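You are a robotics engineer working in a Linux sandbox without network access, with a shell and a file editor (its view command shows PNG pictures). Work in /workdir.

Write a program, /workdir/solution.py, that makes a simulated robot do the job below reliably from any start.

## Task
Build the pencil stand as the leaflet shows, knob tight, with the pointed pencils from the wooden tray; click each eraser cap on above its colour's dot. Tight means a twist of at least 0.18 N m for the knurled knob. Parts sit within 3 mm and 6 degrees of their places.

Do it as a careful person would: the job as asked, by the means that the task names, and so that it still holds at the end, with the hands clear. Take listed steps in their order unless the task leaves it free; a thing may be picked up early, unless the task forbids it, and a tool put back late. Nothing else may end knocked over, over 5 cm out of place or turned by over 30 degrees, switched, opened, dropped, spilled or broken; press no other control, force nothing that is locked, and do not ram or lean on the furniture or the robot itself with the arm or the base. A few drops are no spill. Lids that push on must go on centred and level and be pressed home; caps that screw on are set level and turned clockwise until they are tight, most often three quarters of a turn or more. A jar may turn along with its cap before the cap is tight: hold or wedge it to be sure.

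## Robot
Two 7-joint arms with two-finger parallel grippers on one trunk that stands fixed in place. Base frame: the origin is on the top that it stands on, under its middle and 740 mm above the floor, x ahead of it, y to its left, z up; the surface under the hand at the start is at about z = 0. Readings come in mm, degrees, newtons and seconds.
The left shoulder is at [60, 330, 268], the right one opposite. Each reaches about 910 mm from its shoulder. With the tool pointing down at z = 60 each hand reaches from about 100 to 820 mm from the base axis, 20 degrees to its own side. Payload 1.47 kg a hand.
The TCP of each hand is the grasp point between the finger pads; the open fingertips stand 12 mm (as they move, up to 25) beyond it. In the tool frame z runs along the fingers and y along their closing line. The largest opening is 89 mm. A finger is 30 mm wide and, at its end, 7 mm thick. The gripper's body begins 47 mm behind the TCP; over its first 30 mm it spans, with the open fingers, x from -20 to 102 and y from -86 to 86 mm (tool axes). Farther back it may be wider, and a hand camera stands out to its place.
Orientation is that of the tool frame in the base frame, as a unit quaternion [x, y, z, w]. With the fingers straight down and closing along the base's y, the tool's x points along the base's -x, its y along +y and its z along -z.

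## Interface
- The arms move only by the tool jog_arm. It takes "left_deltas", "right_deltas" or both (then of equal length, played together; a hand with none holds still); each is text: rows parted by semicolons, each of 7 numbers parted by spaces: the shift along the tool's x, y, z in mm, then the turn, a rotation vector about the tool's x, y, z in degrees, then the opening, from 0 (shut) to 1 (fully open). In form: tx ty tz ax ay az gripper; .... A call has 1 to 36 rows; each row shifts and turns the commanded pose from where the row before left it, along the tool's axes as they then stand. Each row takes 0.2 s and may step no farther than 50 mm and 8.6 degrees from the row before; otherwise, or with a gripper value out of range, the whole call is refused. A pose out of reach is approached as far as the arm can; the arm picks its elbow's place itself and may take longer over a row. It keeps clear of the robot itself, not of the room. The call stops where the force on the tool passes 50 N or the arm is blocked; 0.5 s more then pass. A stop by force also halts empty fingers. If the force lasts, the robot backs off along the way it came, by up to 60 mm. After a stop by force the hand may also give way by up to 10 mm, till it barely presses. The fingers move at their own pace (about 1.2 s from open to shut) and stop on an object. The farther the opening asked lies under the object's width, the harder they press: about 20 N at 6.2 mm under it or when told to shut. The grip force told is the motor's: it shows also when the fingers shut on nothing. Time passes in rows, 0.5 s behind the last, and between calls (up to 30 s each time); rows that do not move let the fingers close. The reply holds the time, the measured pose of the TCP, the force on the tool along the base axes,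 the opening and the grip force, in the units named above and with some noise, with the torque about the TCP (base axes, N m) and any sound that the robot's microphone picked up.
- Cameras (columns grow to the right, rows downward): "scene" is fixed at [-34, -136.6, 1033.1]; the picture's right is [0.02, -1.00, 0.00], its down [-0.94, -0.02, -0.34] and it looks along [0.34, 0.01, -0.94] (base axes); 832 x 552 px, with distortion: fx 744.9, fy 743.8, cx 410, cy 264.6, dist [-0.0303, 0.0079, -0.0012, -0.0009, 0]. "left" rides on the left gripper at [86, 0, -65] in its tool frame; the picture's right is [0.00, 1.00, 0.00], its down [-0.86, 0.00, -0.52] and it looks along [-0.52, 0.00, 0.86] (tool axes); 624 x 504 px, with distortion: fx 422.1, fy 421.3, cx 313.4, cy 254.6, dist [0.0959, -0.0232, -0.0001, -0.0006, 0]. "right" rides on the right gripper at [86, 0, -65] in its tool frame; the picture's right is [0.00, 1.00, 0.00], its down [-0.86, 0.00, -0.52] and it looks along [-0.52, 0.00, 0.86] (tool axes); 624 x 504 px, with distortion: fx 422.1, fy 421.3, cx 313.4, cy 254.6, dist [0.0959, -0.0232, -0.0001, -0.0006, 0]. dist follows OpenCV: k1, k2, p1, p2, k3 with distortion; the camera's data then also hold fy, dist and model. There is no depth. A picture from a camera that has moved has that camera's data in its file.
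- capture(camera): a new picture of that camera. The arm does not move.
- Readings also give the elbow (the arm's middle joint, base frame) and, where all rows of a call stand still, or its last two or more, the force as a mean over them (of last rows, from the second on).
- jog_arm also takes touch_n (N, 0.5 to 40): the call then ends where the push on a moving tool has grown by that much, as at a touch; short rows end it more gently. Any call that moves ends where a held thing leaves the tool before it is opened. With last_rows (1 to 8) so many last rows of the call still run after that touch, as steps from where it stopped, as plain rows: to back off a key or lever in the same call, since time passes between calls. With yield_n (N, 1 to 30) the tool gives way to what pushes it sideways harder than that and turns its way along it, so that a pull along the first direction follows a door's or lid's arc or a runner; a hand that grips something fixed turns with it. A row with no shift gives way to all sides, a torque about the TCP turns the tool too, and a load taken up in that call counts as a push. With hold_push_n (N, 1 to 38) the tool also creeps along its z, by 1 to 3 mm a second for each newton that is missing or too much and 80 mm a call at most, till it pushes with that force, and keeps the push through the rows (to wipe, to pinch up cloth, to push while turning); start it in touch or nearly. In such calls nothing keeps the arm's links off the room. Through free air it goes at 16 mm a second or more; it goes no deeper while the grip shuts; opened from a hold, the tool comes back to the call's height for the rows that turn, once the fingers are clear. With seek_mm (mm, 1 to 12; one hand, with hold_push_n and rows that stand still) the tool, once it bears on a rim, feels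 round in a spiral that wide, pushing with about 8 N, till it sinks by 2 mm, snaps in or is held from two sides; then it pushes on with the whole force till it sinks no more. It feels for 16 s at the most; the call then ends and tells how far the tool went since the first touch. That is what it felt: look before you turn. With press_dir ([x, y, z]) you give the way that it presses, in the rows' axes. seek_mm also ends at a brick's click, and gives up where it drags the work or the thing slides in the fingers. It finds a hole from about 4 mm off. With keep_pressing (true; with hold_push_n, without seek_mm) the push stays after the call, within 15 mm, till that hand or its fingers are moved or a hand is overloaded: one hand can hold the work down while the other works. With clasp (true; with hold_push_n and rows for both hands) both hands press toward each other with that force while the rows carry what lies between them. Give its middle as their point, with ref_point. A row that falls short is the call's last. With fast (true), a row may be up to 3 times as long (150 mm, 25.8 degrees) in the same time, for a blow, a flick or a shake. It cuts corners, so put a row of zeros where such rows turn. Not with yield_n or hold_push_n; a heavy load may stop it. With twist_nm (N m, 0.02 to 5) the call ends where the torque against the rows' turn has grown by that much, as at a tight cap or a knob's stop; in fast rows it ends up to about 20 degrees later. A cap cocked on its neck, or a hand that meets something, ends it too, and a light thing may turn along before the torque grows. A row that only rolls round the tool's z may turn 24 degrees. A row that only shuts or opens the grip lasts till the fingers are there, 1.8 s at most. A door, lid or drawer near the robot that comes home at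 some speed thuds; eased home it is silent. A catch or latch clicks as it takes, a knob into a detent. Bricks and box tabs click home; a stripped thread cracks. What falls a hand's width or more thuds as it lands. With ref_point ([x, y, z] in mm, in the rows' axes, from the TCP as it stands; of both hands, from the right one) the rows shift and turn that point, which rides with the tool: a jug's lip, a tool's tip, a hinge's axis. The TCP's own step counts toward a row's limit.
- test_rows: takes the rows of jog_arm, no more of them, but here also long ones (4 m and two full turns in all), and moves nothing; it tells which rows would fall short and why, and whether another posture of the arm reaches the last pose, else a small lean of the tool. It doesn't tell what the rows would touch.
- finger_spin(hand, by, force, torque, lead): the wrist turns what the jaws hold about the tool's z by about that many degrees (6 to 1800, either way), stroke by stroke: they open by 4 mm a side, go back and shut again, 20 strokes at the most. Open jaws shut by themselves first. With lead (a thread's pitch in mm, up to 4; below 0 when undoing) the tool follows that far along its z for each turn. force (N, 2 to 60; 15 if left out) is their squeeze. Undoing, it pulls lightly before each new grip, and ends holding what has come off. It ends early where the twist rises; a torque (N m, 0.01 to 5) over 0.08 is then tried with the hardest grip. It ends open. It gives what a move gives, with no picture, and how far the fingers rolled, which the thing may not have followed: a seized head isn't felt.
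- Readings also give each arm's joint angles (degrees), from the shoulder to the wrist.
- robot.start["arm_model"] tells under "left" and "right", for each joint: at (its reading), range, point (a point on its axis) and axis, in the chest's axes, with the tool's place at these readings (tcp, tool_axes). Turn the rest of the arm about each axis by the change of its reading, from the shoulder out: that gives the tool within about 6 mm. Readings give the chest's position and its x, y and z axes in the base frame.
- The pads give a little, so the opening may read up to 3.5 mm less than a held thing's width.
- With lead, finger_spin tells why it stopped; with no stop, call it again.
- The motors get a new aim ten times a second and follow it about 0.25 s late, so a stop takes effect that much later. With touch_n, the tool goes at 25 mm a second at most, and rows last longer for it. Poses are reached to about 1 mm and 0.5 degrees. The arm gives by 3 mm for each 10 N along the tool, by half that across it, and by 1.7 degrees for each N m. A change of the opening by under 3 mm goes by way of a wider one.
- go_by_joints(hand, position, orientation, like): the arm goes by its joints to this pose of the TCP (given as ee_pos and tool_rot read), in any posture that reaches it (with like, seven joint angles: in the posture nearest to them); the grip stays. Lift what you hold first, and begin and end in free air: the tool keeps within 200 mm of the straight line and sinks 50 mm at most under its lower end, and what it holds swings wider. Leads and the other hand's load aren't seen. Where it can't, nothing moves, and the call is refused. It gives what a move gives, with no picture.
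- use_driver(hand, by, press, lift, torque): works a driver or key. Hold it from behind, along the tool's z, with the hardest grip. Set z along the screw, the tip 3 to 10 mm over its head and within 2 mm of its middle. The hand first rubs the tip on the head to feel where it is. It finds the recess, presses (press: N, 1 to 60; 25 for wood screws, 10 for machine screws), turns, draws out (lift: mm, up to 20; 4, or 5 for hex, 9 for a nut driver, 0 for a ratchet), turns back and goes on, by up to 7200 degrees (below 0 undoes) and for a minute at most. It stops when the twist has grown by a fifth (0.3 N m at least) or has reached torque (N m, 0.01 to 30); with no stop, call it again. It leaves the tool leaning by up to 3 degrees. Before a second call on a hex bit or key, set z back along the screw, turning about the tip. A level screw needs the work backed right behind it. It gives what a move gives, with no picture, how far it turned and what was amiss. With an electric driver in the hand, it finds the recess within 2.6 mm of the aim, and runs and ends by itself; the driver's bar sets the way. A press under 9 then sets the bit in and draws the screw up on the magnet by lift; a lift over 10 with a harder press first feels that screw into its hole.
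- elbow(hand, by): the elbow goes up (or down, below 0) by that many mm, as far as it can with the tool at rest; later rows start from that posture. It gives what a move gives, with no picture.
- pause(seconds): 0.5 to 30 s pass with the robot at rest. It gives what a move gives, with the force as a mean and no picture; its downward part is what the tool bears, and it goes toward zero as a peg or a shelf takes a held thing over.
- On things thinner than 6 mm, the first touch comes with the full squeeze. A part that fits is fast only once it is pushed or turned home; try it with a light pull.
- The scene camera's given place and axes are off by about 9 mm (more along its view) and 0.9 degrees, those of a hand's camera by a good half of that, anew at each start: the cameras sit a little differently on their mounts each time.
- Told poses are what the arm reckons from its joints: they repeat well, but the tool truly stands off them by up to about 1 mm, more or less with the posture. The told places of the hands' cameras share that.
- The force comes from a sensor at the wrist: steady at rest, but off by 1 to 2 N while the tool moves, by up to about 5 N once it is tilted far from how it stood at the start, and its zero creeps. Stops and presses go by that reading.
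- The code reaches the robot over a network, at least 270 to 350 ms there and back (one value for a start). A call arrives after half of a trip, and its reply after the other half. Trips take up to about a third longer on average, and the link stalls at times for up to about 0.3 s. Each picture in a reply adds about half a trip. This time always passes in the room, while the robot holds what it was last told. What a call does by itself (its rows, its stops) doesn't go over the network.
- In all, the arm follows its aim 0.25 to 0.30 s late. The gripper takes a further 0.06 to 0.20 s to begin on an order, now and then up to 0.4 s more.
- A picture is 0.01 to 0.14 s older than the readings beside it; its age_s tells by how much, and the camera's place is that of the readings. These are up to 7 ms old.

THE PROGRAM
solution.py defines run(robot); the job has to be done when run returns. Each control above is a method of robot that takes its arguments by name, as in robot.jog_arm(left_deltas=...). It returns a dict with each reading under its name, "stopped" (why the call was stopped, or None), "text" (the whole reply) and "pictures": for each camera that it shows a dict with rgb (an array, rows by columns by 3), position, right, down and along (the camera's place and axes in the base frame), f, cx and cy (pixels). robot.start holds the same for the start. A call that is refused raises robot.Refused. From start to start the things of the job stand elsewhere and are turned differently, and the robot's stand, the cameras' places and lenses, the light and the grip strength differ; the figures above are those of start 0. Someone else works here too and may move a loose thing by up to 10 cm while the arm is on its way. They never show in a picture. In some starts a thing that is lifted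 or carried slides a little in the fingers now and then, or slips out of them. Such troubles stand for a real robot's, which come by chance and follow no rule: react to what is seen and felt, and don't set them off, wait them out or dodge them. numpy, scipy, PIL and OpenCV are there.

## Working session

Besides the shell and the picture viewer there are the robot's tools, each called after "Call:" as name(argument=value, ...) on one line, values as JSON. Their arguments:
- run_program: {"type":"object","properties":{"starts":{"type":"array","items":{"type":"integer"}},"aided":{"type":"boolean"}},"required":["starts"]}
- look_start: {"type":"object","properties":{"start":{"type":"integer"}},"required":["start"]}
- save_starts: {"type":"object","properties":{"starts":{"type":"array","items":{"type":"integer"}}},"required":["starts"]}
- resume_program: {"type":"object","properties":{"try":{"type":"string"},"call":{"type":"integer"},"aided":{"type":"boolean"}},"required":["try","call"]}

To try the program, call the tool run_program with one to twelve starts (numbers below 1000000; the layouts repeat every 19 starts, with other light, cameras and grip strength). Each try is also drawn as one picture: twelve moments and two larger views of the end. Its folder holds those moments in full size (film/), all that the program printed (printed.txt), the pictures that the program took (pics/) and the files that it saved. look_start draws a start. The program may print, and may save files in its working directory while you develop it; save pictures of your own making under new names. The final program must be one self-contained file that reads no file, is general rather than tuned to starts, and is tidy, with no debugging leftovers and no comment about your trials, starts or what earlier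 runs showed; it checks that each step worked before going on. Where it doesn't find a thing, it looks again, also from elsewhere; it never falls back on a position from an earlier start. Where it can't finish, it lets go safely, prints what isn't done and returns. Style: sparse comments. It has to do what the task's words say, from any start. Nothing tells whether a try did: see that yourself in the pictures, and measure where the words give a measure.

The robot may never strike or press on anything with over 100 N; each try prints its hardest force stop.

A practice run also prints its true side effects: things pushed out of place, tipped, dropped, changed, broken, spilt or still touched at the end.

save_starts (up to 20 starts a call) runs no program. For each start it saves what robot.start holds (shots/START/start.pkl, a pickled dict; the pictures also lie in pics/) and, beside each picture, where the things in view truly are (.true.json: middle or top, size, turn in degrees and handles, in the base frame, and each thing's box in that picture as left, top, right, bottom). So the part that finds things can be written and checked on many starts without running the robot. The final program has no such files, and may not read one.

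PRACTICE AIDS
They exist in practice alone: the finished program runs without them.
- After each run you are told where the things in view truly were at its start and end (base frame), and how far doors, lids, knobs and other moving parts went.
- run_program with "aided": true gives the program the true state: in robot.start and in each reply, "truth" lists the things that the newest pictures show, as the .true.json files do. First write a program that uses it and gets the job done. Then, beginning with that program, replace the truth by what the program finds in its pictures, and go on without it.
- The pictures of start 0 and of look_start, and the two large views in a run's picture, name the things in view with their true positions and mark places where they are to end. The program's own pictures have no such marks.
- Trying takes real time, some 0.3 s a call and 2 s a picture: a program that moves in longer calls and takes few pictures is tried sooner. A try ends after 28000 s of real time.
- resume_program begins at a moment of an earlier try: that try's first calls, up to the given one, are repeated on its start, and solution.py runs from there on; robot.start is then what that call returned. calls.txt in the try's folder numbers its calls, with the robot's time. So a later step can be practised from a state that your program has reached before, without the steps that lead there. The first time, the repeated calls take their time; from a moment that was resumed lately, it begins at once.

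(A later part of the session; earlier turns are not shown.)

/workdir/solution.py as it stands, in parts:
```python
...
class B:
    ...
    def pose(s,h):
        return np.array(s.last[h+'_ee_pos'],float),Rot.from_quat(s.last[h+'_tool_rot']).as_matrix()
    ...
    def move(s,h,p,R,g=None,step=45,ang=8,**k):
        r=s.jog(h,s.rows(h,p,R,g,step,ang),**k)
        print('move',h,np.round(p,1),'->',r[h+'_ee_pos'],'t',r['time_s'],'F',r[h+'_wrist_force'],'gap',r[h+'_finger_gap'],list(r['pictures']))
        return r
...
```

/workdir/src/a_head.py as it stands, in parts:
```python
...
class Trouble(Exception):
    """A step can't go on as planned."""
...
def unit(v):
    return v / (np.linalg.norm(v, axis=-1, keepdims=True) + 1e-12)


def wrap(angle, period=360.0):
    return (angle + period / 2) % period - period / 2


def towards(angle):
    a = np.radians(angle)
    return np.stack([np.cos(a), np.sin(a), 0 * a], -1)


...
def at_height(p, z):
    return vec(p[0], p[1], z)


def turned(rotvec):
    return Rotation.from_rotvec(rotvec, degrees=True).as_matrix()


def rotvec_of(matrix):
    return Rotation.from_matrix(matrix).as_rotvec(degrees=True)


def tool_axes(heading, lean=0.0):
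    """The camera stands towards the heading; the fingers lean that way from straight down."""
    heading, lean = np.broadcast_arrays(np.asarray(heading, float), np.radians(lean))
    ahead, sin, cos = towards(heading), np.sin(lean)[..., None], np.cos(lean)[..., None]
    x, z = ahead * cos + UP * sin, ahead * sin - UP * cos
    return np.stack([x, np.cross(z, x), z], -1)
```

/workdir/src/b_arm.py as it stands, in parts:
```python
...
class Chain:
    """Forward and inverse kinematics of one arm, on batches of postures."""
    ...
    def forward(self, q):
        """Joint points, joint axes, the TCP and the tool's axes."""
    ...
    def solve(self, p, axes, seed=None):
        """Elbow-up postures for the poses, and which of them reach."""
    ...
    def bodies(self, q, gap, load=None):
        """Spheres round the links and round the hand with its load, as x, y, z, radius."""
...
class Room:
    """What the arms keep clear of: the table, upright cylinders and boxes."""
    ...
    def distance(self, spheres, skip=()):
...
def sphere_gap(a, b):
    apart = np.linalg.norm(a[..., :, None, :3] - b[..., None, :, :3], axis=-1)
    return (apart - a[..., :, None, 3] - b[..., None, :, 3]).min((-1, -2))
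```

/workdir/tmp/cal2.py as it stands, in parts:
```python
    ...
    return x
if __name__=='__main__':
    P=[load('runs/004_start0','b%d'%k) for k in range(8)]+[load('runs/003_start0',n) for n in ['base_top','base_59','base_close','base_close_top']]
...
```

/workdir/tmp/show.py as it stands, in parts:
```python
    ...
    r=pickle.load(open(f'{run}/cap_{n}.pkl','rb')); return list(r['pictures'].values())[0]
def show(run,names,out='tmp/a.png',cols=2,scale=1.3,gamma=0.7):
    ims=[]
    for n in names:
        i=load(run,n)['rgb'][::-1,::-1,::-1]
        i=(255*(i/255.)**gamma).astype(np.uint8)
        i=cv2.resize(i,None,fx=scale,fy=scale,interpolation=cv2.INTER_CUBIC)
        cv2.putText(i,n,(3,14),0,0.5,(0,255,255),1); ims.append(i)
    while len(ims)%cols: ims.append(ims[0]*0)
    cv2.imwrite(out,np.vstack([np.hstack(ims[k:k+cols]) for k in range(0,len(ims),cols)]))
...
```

```bash
cd /workdir; cat > src/c_hand.py <<'E'


# ---------------------------------------------------------------- moving

class Hand:
    """One arm with its gripper and camera; it tracks the commanded pose."""

    def __init__(self, robot, side, room):
        self.robot, self.side, self.room = robot, side, room
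        self.chain = Chain(robot.start, side)
        self.other = None
        self.opening = FULL_GAP
        self.load = None
        self.mount = np.zeros(6)
        self.calibrated = False
        self.sounds = ""
        self.note(robot.start)
        self.p, self.axes = self.tcp, self.tool

    def note(self, reply):
        self.reply = reply
        self.tcp = np.array(reply[self.side + "_ee_pos"], float)
        self.tool = Rotation.from_quat(reply[self.side + "_tool_rot"]).as_matrix()
        self.q = np.array(reply[self.side + "_joint angles"], float)
        self.gap = reply[self.side + "_finger_gap"]
        self.force = np.array(reply[self.side + "_wrist_force"], float)
        self.torque = np.array(reply[self.side + "_wrist_torque"], float)
        return reply

    def clearance(self, q, skip=(), gap=None, load=None):
        """The least distance to the room, and to the robot beyond a margin."""
        links, tool = self.chain.bodies(q, self.opening if gap is None else gap, load)
        column = np.array([[*self.chain.shoulder[:2], z, 62] for z in (30, 90, 150, 210)])
        other = np.concatenate(self.other.chain.bodies(self.other.q, FULL_GAP), 1)
        return np.minimum.reduce([
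            self.room.distance(tool, [*skip, self.side]),
            self.room.distance(links[:, 2:], [self.side]) - 10,
            sphere_gap(tool, links[:, :5]) - 4,
            sphere_gap(np.concatenate([tool, links[:, 7:]], 1), column) - 4,
            sphere_gap(np.concatenate([tool, links], 1), other) - 25])

    def postures(self, p, axes, skip=(), gap=None, load=None):
        """Postures for the poses, with their ease and their clearance."""
        q, reached = self.chain.solve(p, axes)
        return q, np.where(reached, self.chain.ease(q), -99), self.clearance(q, skip, gap, load)

    def route(self, goal):
        """Postures to pass on a clear way to the goal."""
        def raised(q, by):
            tcp, tool = self.chain.forward(q)[2:]
            inward = unit(at_height(self.chain.shoulder - tcp[0], 0))
            for pull in (0, 40, 90, 150):
                above, reached = self.chain.solve(tcp + by * UP + pull * inward, tool, q)
                if reached[0] and self.chain.ease(above)[0] > -5:
                    return above[0]
            return q

        def worst(stops):
            legs = [np.linspace(a, b, 3 + int(np.abs(b - a).max() / 3)) for a, b in zip(stops, stops[1:])]
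            path = np.vstack(legs)
            tcp = self.chain.forward(path)[2]
            near_end = np.minimum(*[np.linalg.norm(tcp - tcp[i], axis=1) + np.abs(path - path[i]).max(1) + 4 * extra
                                    for i, extra in ((0, spare[0]), (-1, spare[1]))]) / 4
            return (self.clearance(path, load=self.load) - np.minimum(near_end - 3, 18)).min()

        spare = self.clearance(np.array([self.q, goal]), load=self.load)
        best = None
        for rise in (0, 50, 110, 180, 260):
            first, last = raised(self.q, rise), raised(goal, rise)
            middle = (first + last) / 2
            tucked = vec(middle[0], -25, 0, 100, 0, 105, middle[6])
            ways = [[last], [first], [first, last], [first, raised(middle, rise), last], [first, tucked, last]]
            for way in ways if rise else [[]]:
                margin = worst([self.q, *way, goal])
                if margin >= 0:
                    return way
                if best is None or margin > best[0]:
                    best = margin, way
        if best[0] < -10:
            raise Trouble(f"the {self.side} arm finds no clear way")
        return best[1]

    def go(self, p, axes, q=None):
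        """Moves by the joints, on a clear way."""
        if q is None:
            q, ease, _ = self.postures(p, axes)
            if ease[0] < -4:
                raise Trouble(f"the {self.side} arm can't reach {np.round(p)}")
            q = q[0]
        stops = [self.q, *self.route(q), q]
        for a, b in zip(stops, stops[1:]):
            count = int(np.ceil(max(abs(b[0] - a[0]) / 60, np.abs(b - a)[1:6].max() / 80, 0.01)))
            for i in range(1, count + 1):
                like = a + (b - a) * i / count
                if b is q and i == count:
                    self.reach(p, axes, like)
                elif np.abs(like - self.q).max() > 1:
                    self.reach(*[value[0] for value in self.chain.forward(like)[2:]], like)

    def reach(self, p, axes, like):
        try:
            reply = self.robot.go_by_joints(
                hand=self.side, position=[float(v) for v in p], like=[float(v) for v in like],
                orientation=[float(v) for v in Rotation.from_matrix(axes).as_quat()])
        except self.robot.Refused as refusal:
            raise Trouble(f"the {self.side} arm can't go there: {refusal}") from None
        self.note(reply)
        self.p, self.axes = np.array(p, float), axes
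        if reply["stopped"] or np.linalg.norm(self.tcp - self.p) > 6:
            self.p, self.axes = self.tcp, self.tool
            raise Trouble(f"the {self.side} arm was stopped: {reply['stopped']}")

    def jog(self, rows, **options):
        text = "; ".join(" ".join(f"{v:.4f}" for v in [*row, self.opening / FULL_GAP]) for row in rows)
        return self.note(self.robot.jog_arm(**{self.side + "_deltas": text}, **options))

    def slide(self, p, axes=None, step=25.0, **options):
        """Moves straight; tells whether it got there without a stop."""
        axes = self.axes if axes is None else axes
        shift, turn = p - self.p, rotvec_of(self.axes.T @ axes)
        count = int(np.ceil(max(np.linalg.norm(shift) / step, np.linalg.norm(turn) / 8, 1)))
        for first in range(0, count, 36):
            rows, start, now = [], self.p, self.axes
            for _ in range(min(36, count - first)):
                rows.append([*(now.T @ shift / count), *(turn / count)])
                now = now @ turned(turn / count)
            stopped = self.jog(rows, **options)["stopped"]
            self.p, self.axes = start + shift * len(rows) / count, now
            if stopped or np.linalg.norm(self.tcp - self.p) > 8:
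                along = start + unit(shift) * (unit(shift) @ (self.tcp - start))
                on_line = np.linalg.norm(along - self.tcp) < 2 and np.linalg.norm(turn) < 0.1
                self.p, self.axes = (along, self.axes) if on_line else (self.tcp, self.tool)
                return False
        return True

    def set_fingers(self, opening):
        self.opening = float(np.clip(opening, 0, FULL_GAP))
        self.jog([np.zeros(6)] * 2)

    def look(self):
        return View(self.robot.capture(camera=self.side)["pictures"][self.side], self)

    def viewpoints(self, target, distance, heading, pitch):
        """Tool poses from which the camera looks at the target, pitched that far from straight down."""
        axes = tool_axes(heading, CAMERA_PITCH - np.asarray(pitch, float))
        sight = axes @ vec(-np.sin(np.radians(CAMERA_PITCH)), 0, np.cos(np.radians(CAMERA_PITCH)))
        return target - sight * np.asarray(distance, float)[..., None] - axes @ vec(86, 0, -65), axes
E
cat > src/d_view.py <<'E'


# ---------------------------------------------------------------- seeing

class View:
    """A picture with its camera model; the hand's mount correction applies."""

    def __init__(self, picture, hand=None):
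        self.hand = hand
        self.rgb = picture["rgb"]
        self.told_place = np.array(picture["position"], float)
        self.told_axes = np.array([picture["right"], picture["down"], picture["along"]], float).T
        self.matrix = np.array([[picture["f"], 0, picture["cx"]],
                                [0, picture.get("fy", picture["f"]), picture["cy"]], [0, 0, 1]])
        self.dist = np.array(picture.get("dist", np.zeros(5)), float)
        if hand:
            self.tcp, self.tool, self.gap, self.q = hand.tcp, hand.tool, hand.gap, hand.q
E
cat > dev/collect.py <<'E'

import pickle, json
LOG=[]; TRUTH={}
def snap(h,name):
    r=h.robot.capture(camera=h.side)
    for t in r.get('truth',[]):
        TRUTH[(t['name'],tuple(t['centre']))]=t
    pickle.dump(dict(pic=r['pictures'][h.side],side=h.side,tcp=h.tcp,tool=h.tool,gap=h.gap,q=h.q,truth=r.get('truth')),open('v_%s.pkl'%name,'wb'))
    return r
def pick_view(h,target,dist,pitch,prefer=None):
    H=np.arange(0,360,10.)
    p,ax=h.viewpoints(target,np.full(36,dist),H,np.full(36,pitch))
    q,e,c=h.postures(p,ax)
    sc=np.minimum(e,25)+np.minimum(c,30)-(np.abs(q-h.q).max(1)/20 if prefer is None else np.abs(wrap(H-prefer))/2)
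    sc[(e<0)|(c<8)]=-999
    i=sc.argmax()
    if sc[i]<-900: return None
    return p[i],ax[i],q[i],H[i]
def run(robot):
    room=Room()
    hands={s:Hand(robot,s,room) for s in ('left','right')}
    L,R=hands['left'],hands['right']; L.other=R; R.other=L
    room.put('mast',(5,0),75,140); room.put('pole',(-30,0),45,1100)
    for h in (L,R): room.put(h.side,h.chain.shoulder,62,330)
    for t in robot.start.get('truth',[]): TRUTH[(t['name'],tuple(t['centre']))]=t
    pen=[t['centre'] for t in TRUTH.values() if 'pencil' in t['name']]
    def park(h):
        s=1 if h is L else -1
        h.go(h.chain.shoulder*[1,1,0]+towards(s*100.)*300+UP*380,tool_axes(s*100.))
    def survey(h):
        s=1 if h is L else -1
        for k,az in enumerate([-65,-20,25,70]):
            a=s*az
            p=h.chain.shoulder*[1,1,0]+towards(float(a))*330+UP*350
            t0=h.reply['time_s']
            h.go(p,tool_axes(float(a),40.)); snap(h,'sv_%s%d'%(h.side,k))
            print(h.side,az,h.q,h.reply['time_s']-t0)
    room.boxes['all']=(vec(400,0,0),np.eye(3),vec(600,2000,130))
    room.boxes['back']=(vec(900,0,0),np.eye(3),vec(330,2000,280))
    park(R); survey(L); park(L); survey(R)
    print(R.reply['text'])
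    del room.boxes['all'], room.boxes['back']
    pickle.dump(list(TRUTH.values()),open('truth.pkl','wb'))
    print(len([k for k in TRUTH if 'cap' in k[0]]),len(TRUTH))
E
cat > build.sh <<'E'
#!/bin/bash
cd /workdir; cat src/[a-z]_*.py "$@" > solution.py; python3 -m py_compile solution.py
E
chmod +x build.sh; ./build.sh dev/collect.py
```

```text
(no output)
```

Call:
run_program(starts=[3], aided=true)

```text
start 3: the program ran to its end; ended at 38 s after 24 calls; force stops 0; side effects: none; picture: runs/005_start3/film.png
truly, at the start (base frame, mm): socket disc middle [292.0, 375.0, 14.0], turned 177.0 degrees; brass spacer middle [284.0, 282.0, 13.0], turned 16.0 degrees; guide disc middle [71.0, 459.0, 13.0], turned 108.0 degrees; top collar middle [507.0, 497.0, 10.0], turned 122.0 degrees; pointed pencil middle [346.0, -29.0, 35.0], turned 164.0 degrees; pointed pencil middle [340.0, -60.0, 35.0], turned -16.0 degrees; pointed pencil middle [321.0, -121.0, 35.0], turned 164.0 degrees; pointed pencil middle [311.0, -152.0, 35.0], turned 164.0 degrees; pointed pencil middle [295.0, -214.0, 34.0], turned -16.0 degrees; pointed pencil middle [283.0, -243.0, 35.0], turned 164.0 degrees; knurled knob middle [583.0, 420.0, 13.0], turned 160.0 degrees; small sign middle [247.0, 520.0, 20.0], turned 103.0 degrees; eraser cap middle [315.0, 511.0, 13.0], turned 56.0 degrees; eraser cap middle [456.0, 325.0, 13.0], turned 49.0 degrees; eraser cap middle [384.0, 395.0, 13.0], turned -109.0 degrees; eraser cap middle [527.0, 453.0, 13.0], turned -83.0 degrees
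truly, at the end (base frame, mm): socket disc middle [292.0, 375.0, 14.0], turned 177.0 degrees; brass spacer middle [284.0, 282.0, 13.0], turned 16.0 degrees; guide disc middle [71.0, 459.0, 13.0], turned 108.0 degrees; top collar middle [507.0, 497.0, 10.0], turned 122.0 degrees; pointed pencil middle [346.0, -29.0, 35.0], turned 164.0 degrees; pointed pencil middle [340.0, -60.0, 35.0], turned -16.0 degrees; pointed pencil middle [321.0, -121.0, 35.0], turned 164.0 degrees; pointed pencil middle [311.0, -152.0, 35.0], turned 164.0 degrees; pointed pencil middle [295.0, -214.0, 34.0], turned -16.0 degrees; pointed pencil middle [283.0, -243.0, 35.0], turned 164.0 degrees; knurled knob middle [583.0, 420.0, 13.0], turned 160.0 degrees; small sign middle [247.0, 520.0, 20.0], turned 103.0 degrees; eraser cap middle [315.0, 511.0, 13.0], turned 56.0 degrees; eraser cap middle [456.0, 325.0, 13.0], turned 49.0 degrees; eraser cap middle [384.0, 395.0, 13.0], turned -109.0 degrees; eraser cap middle [527.0, 453.0, 13.0], turned -83.0 degrees
left -65 [ 63.9 -62.6   0.9 158.7   1.4  43.9  -1.2] 13.8
left -20 [ 2.000e+01 -6.270e+01 -1.000e-01  1.588e+02  0.000e+00  4.370e+01
 -2.000e-01] 2.5
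left 25 [-24.5 -62.7  -0.5 158.8  -0.6  43.6   0.3] 2.3999999999999986
left 70 [-68.9 -62.4  -1.  158.6  -1.4  43.9   0.9] 2.5
right -65 [ 64.2 -62.6   0.6 158.8   0.9  43.7  -0.9] 21.400000000000002
right -20 [ 2.020e+01 -6.230e+01 -2.000e-01  1.585e+02 -1.000e-01  4.400e+01
  1.000e-01] 2.5
right 25 [-2.450e+01 -6.230e+01 -6.000e-01  1.586e+02 -5.000e-01  4.380e+01
  1.000e-01] 2.3999999999999986
right 70 [-69.  -62.4  -0.8 158.6  -1.4  43.9   0.9] 2.6000000000000014
time_s: 37.6
left_ee_pos: [8.1, 625.5, 380.0]
left_tool_rot: [0.643, 0.766, 0.003, -0.001]
left_wrist_force: [-0.4, 0.1, 0.0]
left_wrist_torque: [-0.01, -0.06, -0.01]
left_finger_gap: 88.8
left_gripper_force: 0.1
left_joint angles: [-98.1, -33.5, -1.3, 122.2, -0.6, 91.0, 0.8]
left_elbow: [74.9, 212.8, 541.0]
right_ee_pos: [172.8, -640.2, 349.6]
right_tool_rot: [0.771, -0.538, 0.279, 0.195]
right_wrist_force: [-1.0, 1.3, 1.3]
right_wrist_torque: [-0.02, -0.06, 0.05]
right_finger_gap: 88.8
right_gripper_force: 0.0
right_joint angles: [-69.0, -62.4, -0.8, 158.6, -1.4, 43.9, 0.9]
right_elbow: [-25.0, -110.9, 450.0]
chest position: [-0.1, 0.1, 268.1]
chest axes: [[1.0, 0.0, 0.0], [0.0, 1.0, 0.0], [0.0, 0.0, 1.0]]
4 16
```

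```bash
cd /workdir; cat > tmp/sv.py <<'E'
import sys, cv2, numpy as np, pickle, glob, os
def load(f): return pickle.load(open(f,'rb'))
def show(files,out='tmp/a.png',cols=2,scale=1.0,crop=None):
    ims=[]
    for f in files:
        i=(load(f)['pic']['rgb'][:,:,::-1] if f.endswith('pkl') else cv2.imread(f))
        if crop: i=i[crop[0]:crop[1],crop[2]:crop[3]]
        i=cv2.resize(i,None,fx=scale,fy=scale,interpolation=cv2.INTER_CUBIC if scale>1 else cv2.INTER_AREA)
        cv2.putText(i,f[5:-4].replace('pics/',''),(3,14),0,0.45,(0,255,255),1); ims.append(i)
    h=max(i.shape[0] for i in ims); w=max(i.shape[1] for i in ims)
    ims=[np.pad(i,((0,h-i.shape[0]),(0,w-i.shape[1]),(0,0))) for i in ims]
    while len(ims)%cols: ims.append(ims[0]*0)
    cv2.imwrite(out,np.vstack([np.hstack(ims[k:k+cols]) for k in range(0,len(ims),cols)]))
if __name__=='__main__':
    crop=None; a=sys.argv[1:]
    if a[0]=='-c': crop=[int(v) for v in a[1].split(',')]; a=a[2:]
    show(a[3:],a[0],int(a[1]),float(a[2]),crop)
E
python3 tmp/sv.py tmp/a.png 3 0.9 runs/005_start3/v_sv*.pkl; cat runs/005_start3/calls.txt | tr '\n' ';'
```

```text
1 1.9 s go_by_joints;2 4.6 s go_by_joints;3 7.4 s go_by_joints;4 8.7 s go_by_joints;5 11.2 s go_by_joints;6 13.8 s go_by_joints;7 14.1 s capture;8 16.3 s go_by_joints;9 16.6 s capture;10 18.7 s go_by_joints;11 19.1 s capture;12 21.2 s go_by_joints;13 21.5 s capture;14 23.7 s go_by_joints;15 25.8 s go_by_joints;16 28.0 s go_by_joints;17 30.1 s go_by_joints;18 30.4 s capture;19 32.6 s go_by_joints;20 33.0 s capture;21 35.0 s go_by_joints;22 35.4 s capture;23 37.6 s go_by_joints;24 37.9 s capture;
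```

View /workdir/tmp/a.png

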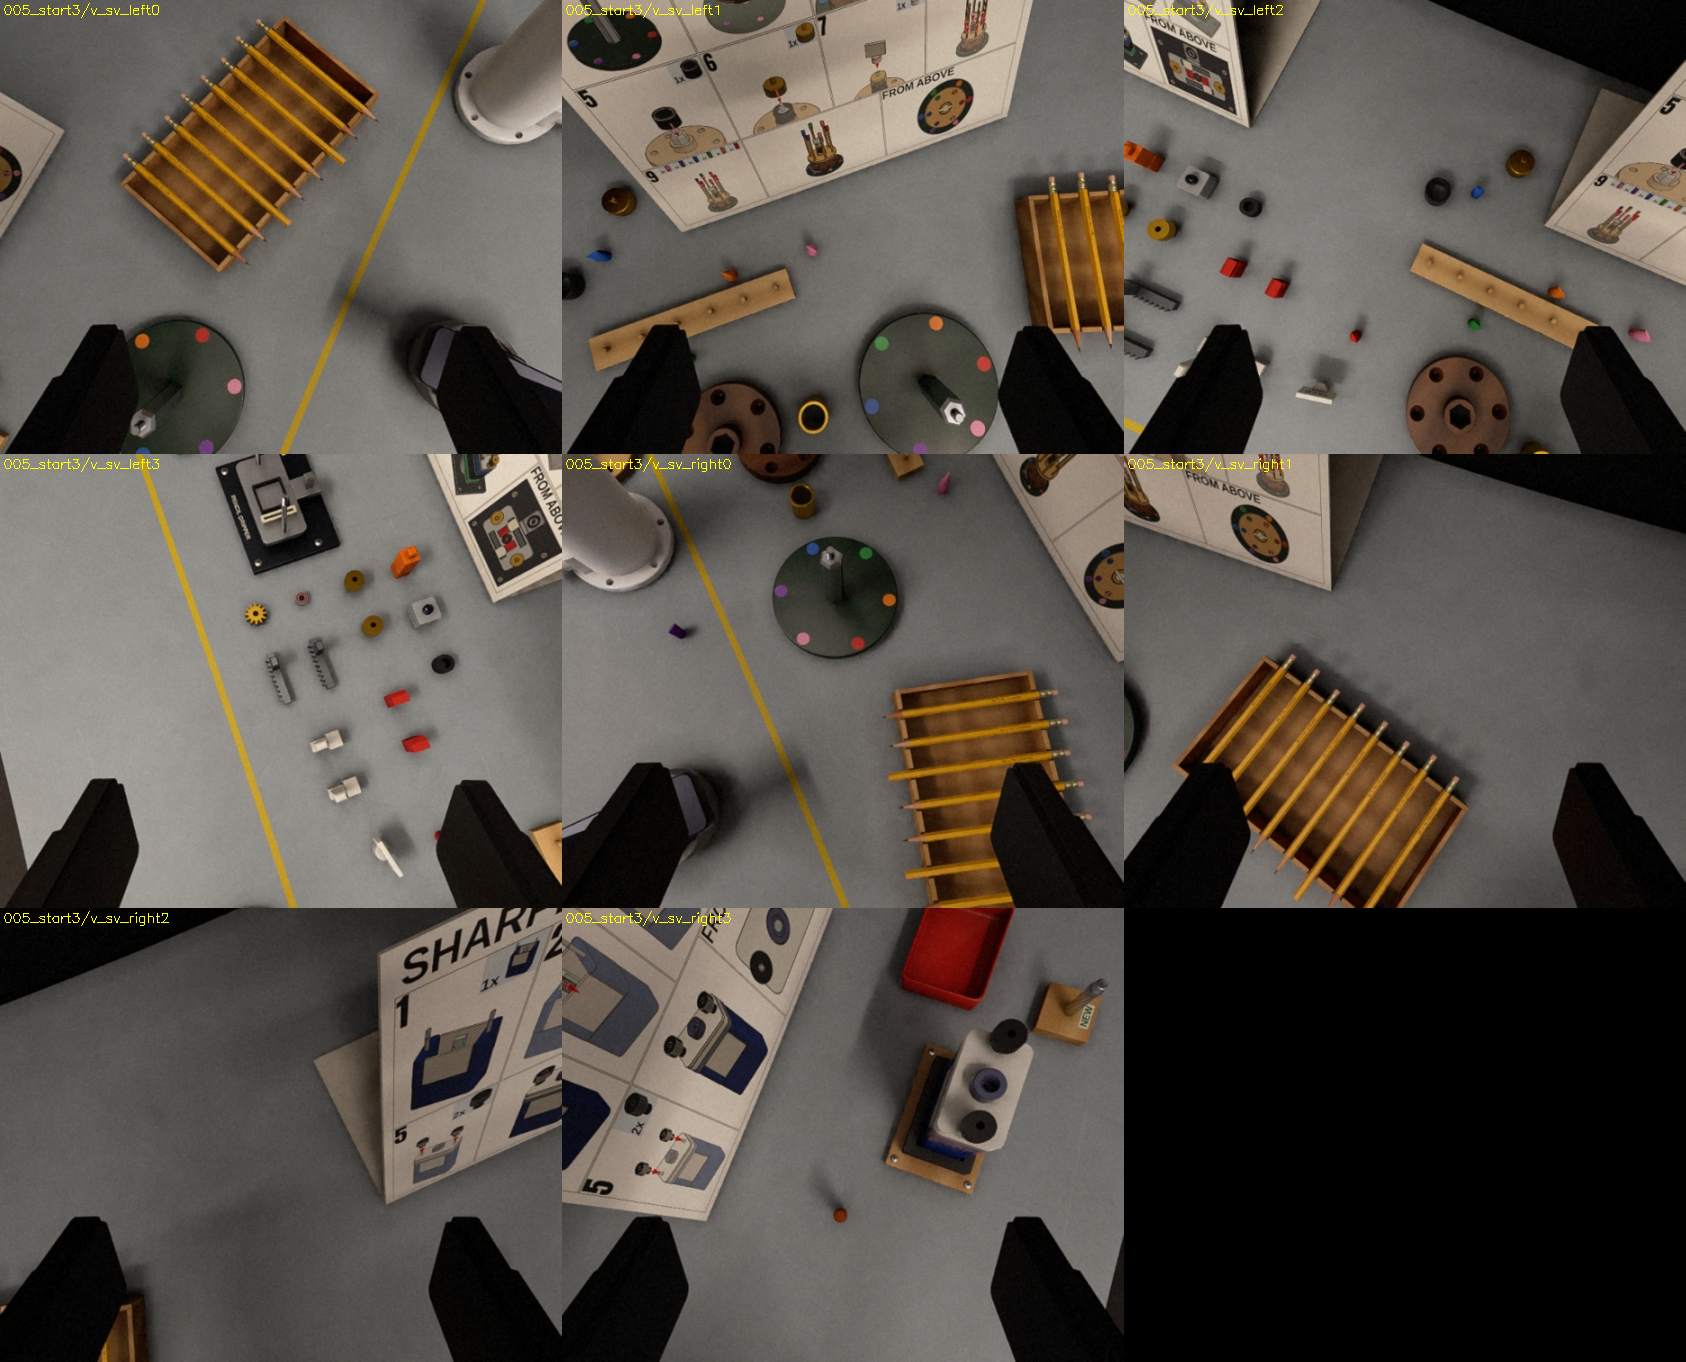

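```bash
cd /workdir; cat > tmp/col.py <<'E'
import sys; sys.path.insert(0,'tmp')
import cv2, numpy as np, pickle, json
np.set_printoptions(precision=2,suppress=True,linewidth=200)
for s in range(19):
    d=pickle.load(open(f'shots/{s}/start.pkl','rb'))
    out=[]
    for c in ['left','right']:
        im=cv2.blur(d['pictures'][c]['rgb'].astype(np.float32),(5,5))[:330:3,::3].reshape(-1,3)
        im=im[(im.min(1)>35)]
        lc=np.log(im[:,[0,2]]/im[:,1:2])
        H,ex,ey=np.histogram2d(lc[:,0],lc[:,1],bins=60,range=[[-.3,.3],[-.3,.3]])
        H=cv2.GaussianBlur(H,(0,0),1)
        i,j=np.unravel_index(H.argmax(),H.shape)
        m=np.hypot(lc[:,0]-ex[i]-.005,lc[:,1]-ey[j]-.005)<0.03
        out+=[np.median(im[m],0),np.percentile(im[m,1],[5,95]),round(m.mean(),2)]
    print(s,*out)
E
python3 tmp/col.py; python3 tmp/sv.py tmp/a.png 4 0.68 shots/{1,2,4,5,7,8,10,13,14,15,17,18}/pics/000_left.png
```

```text
0 [96.76 85.96 78.  ] [ 70.04 103.56] 0.74 [102.56  97.4   92.68] [ 73.2  105.28] 0.7
1 [107.6  106.04 103.92] [ 77.   123.72] 0.8 [127.32 124.96 121.8 ] [ 81.48 138.12] 0.65
2 [124.68 118.52 110.16] [ 98.68 128.68] 0.73 [125.6  125.2  120.64] [106.76 131.92] 0.73
3 [116.96 115.16 110.76] [ 76.12 132.32] 0.74 [88.44 85.8  82.92] [69.16 95.04] 0.71
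4 [107.08 102.16  97.8 ] [ 81.4 119.4] 0.76 [89.68 86.2  80.48] [63.42 94.84] 0.8
5 [120.32 116.64 107.  ] [ 98.63 131.16] 0.81 [129.88 129.96 117.08] [108.84 142.96] 0.81
6 [88.12 86.96 81.4 ] [ 74.44 100.48] 0.82 [103.16  95.32  85.2 ] [ 76.4  104.68] 0.64
7 [122.   113.28 103.28] [ 89.68 121.16] 0.82 [141.8  138.12 130.84] [125.72 146.72] 0.88
8 [91.72 92.4  85.6 ] [75.37 99.08] 0.66 [104.08 104.64 100.44] [ 76.92 111.2 ] 0.82
9 [138.32 131.28 123.8 ] [ 95.49 155.68] 0.76 [128.6  119.6  112.72] [ 84.6  133.04] 0.66
10 [129.64 126.   118.4 ] [100.4  145.88] 0.6 [111.76 112.42 107.64] [ 82.16 140.08] 0.78
11 [105.84 102.32  96.76] [ 74.42 125.32] 0.82 [85.68 80.56 73.12] [66.32 92.68] 0.71
12 [117.84 112.6  104.64] [ 86.31 132.4 ] 0.74 [100.88  97.72  90.84] [ 79.16 108.8 ] 0.8
13 [134.08 125.12 117.24] [ 90.36 142.52] 0.75 [112.32 105.24 100.84] [ 86.24 115.81] 0.65
14 [96.48 93.48 89.6 ] [ 69.08 108.28] 0.69 [102.86  97.36  91.2 ] [ 76.12 113.08] 0.81
15 [122.64 111.24 102.32] [ 87.56 119.88] 0.71 [111.76 105.08 101.84] [ 82.12 112.72] 0.68
16 [138.48 134.84 128.4 ] [110.36 169.25] 0.74 [132.24 129.28 123.32] [ 99.96 139.8 ] 0.58
17 [128.68 128.6  126.88] [100.88 141.8 ] 0.71 [109.04 107.24 105.38] [ 81.56 118.32] 0.54
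18 [122.84 116.24 108.36] [ 97.44 133.32] 0.66 [116.68 114.88 108.24] [ 94.56 125.22] 0.68
```

View /workdir/tmp/a.png

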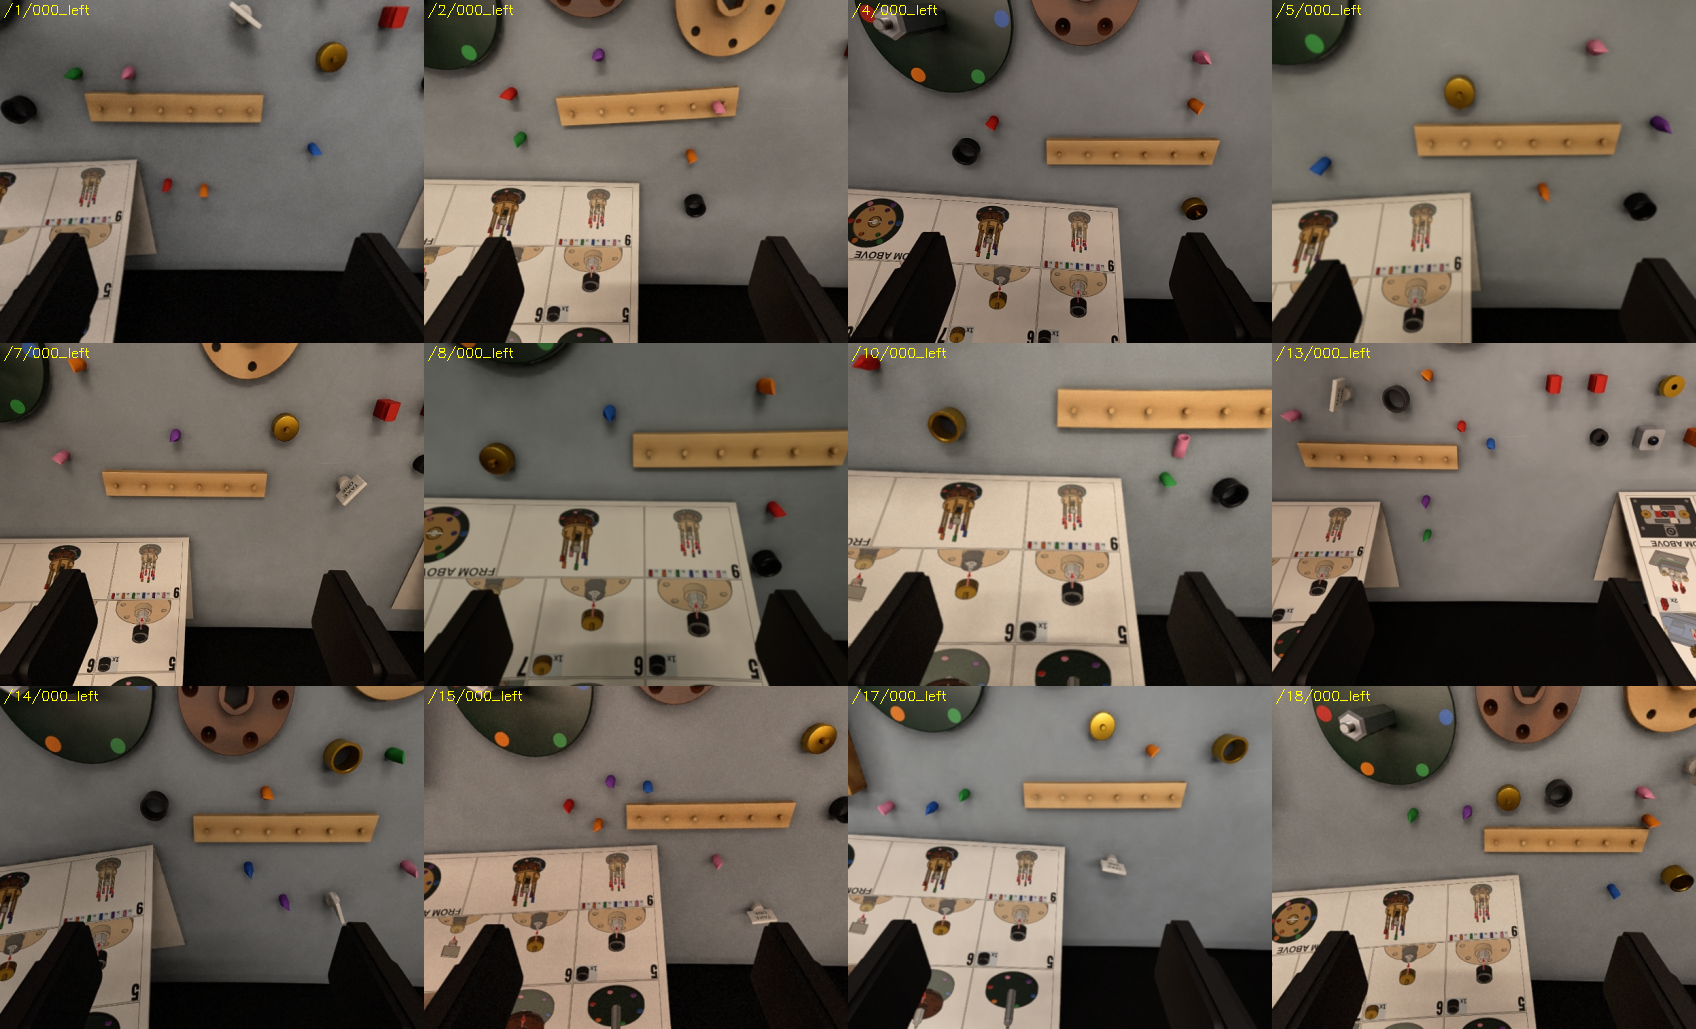

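```bash
cd /workdir; python3 - <<'E'
import cv2, numpy as np
L=[('10','left',490,150),('10','scene',331,108),('2','left',432,155),('2','scene',184,262),('18','left',555,198),('18','scene',290,130)]
ims=[cv2.resize(cv2.imread(f'shots/{s}/pics/000_{c}.png')[y-40:y+40,x-40:x+40],None,fx=3.5,fy=3.5,interpolation=cv2.INTER_CUBIC) for s,c,x,y in L]
cv2.imwrite('tmp/a.png',np.hstack(ims))
E
grep -o '{[^{]*eraser[^}]*}' shots/10/pics/000_left.true.json
```

```text
{"name": "eraser cap", "centre": [429.0, -158.0, 13.0], "size": [13.0, 13.0, 26.0], "yaw": 116.0, "tilt": 0, "foot_top_z": [0.0, 26.0], "box": [4, 16, 49, 41]}
{"name": "eraser cap", "centre": [285.0, 156.0, 13.0], "size": [13.0, 13.0, 26.0], "yaw": -168.0, "tilt": 0, "foot_top_z": [0.0, 26.0]}
{"name": "eraser cap", "centre": [546.0, 146.0, 13.0], "size": [13.0, 13.0, 26.0], "yaw": -75.0, "tilt": 0, "foot_top_z": [0.0, 26.0], "box": [457, 189, 484, 212]}
{"name": "eraser cap", "centre": [360.0, -221.0, 13.0], "size": [13.0, 13.0, 26.0], "yaw": 170.0, "tilt": 0, "foot_top_z": [0.0, 26.0]}
```

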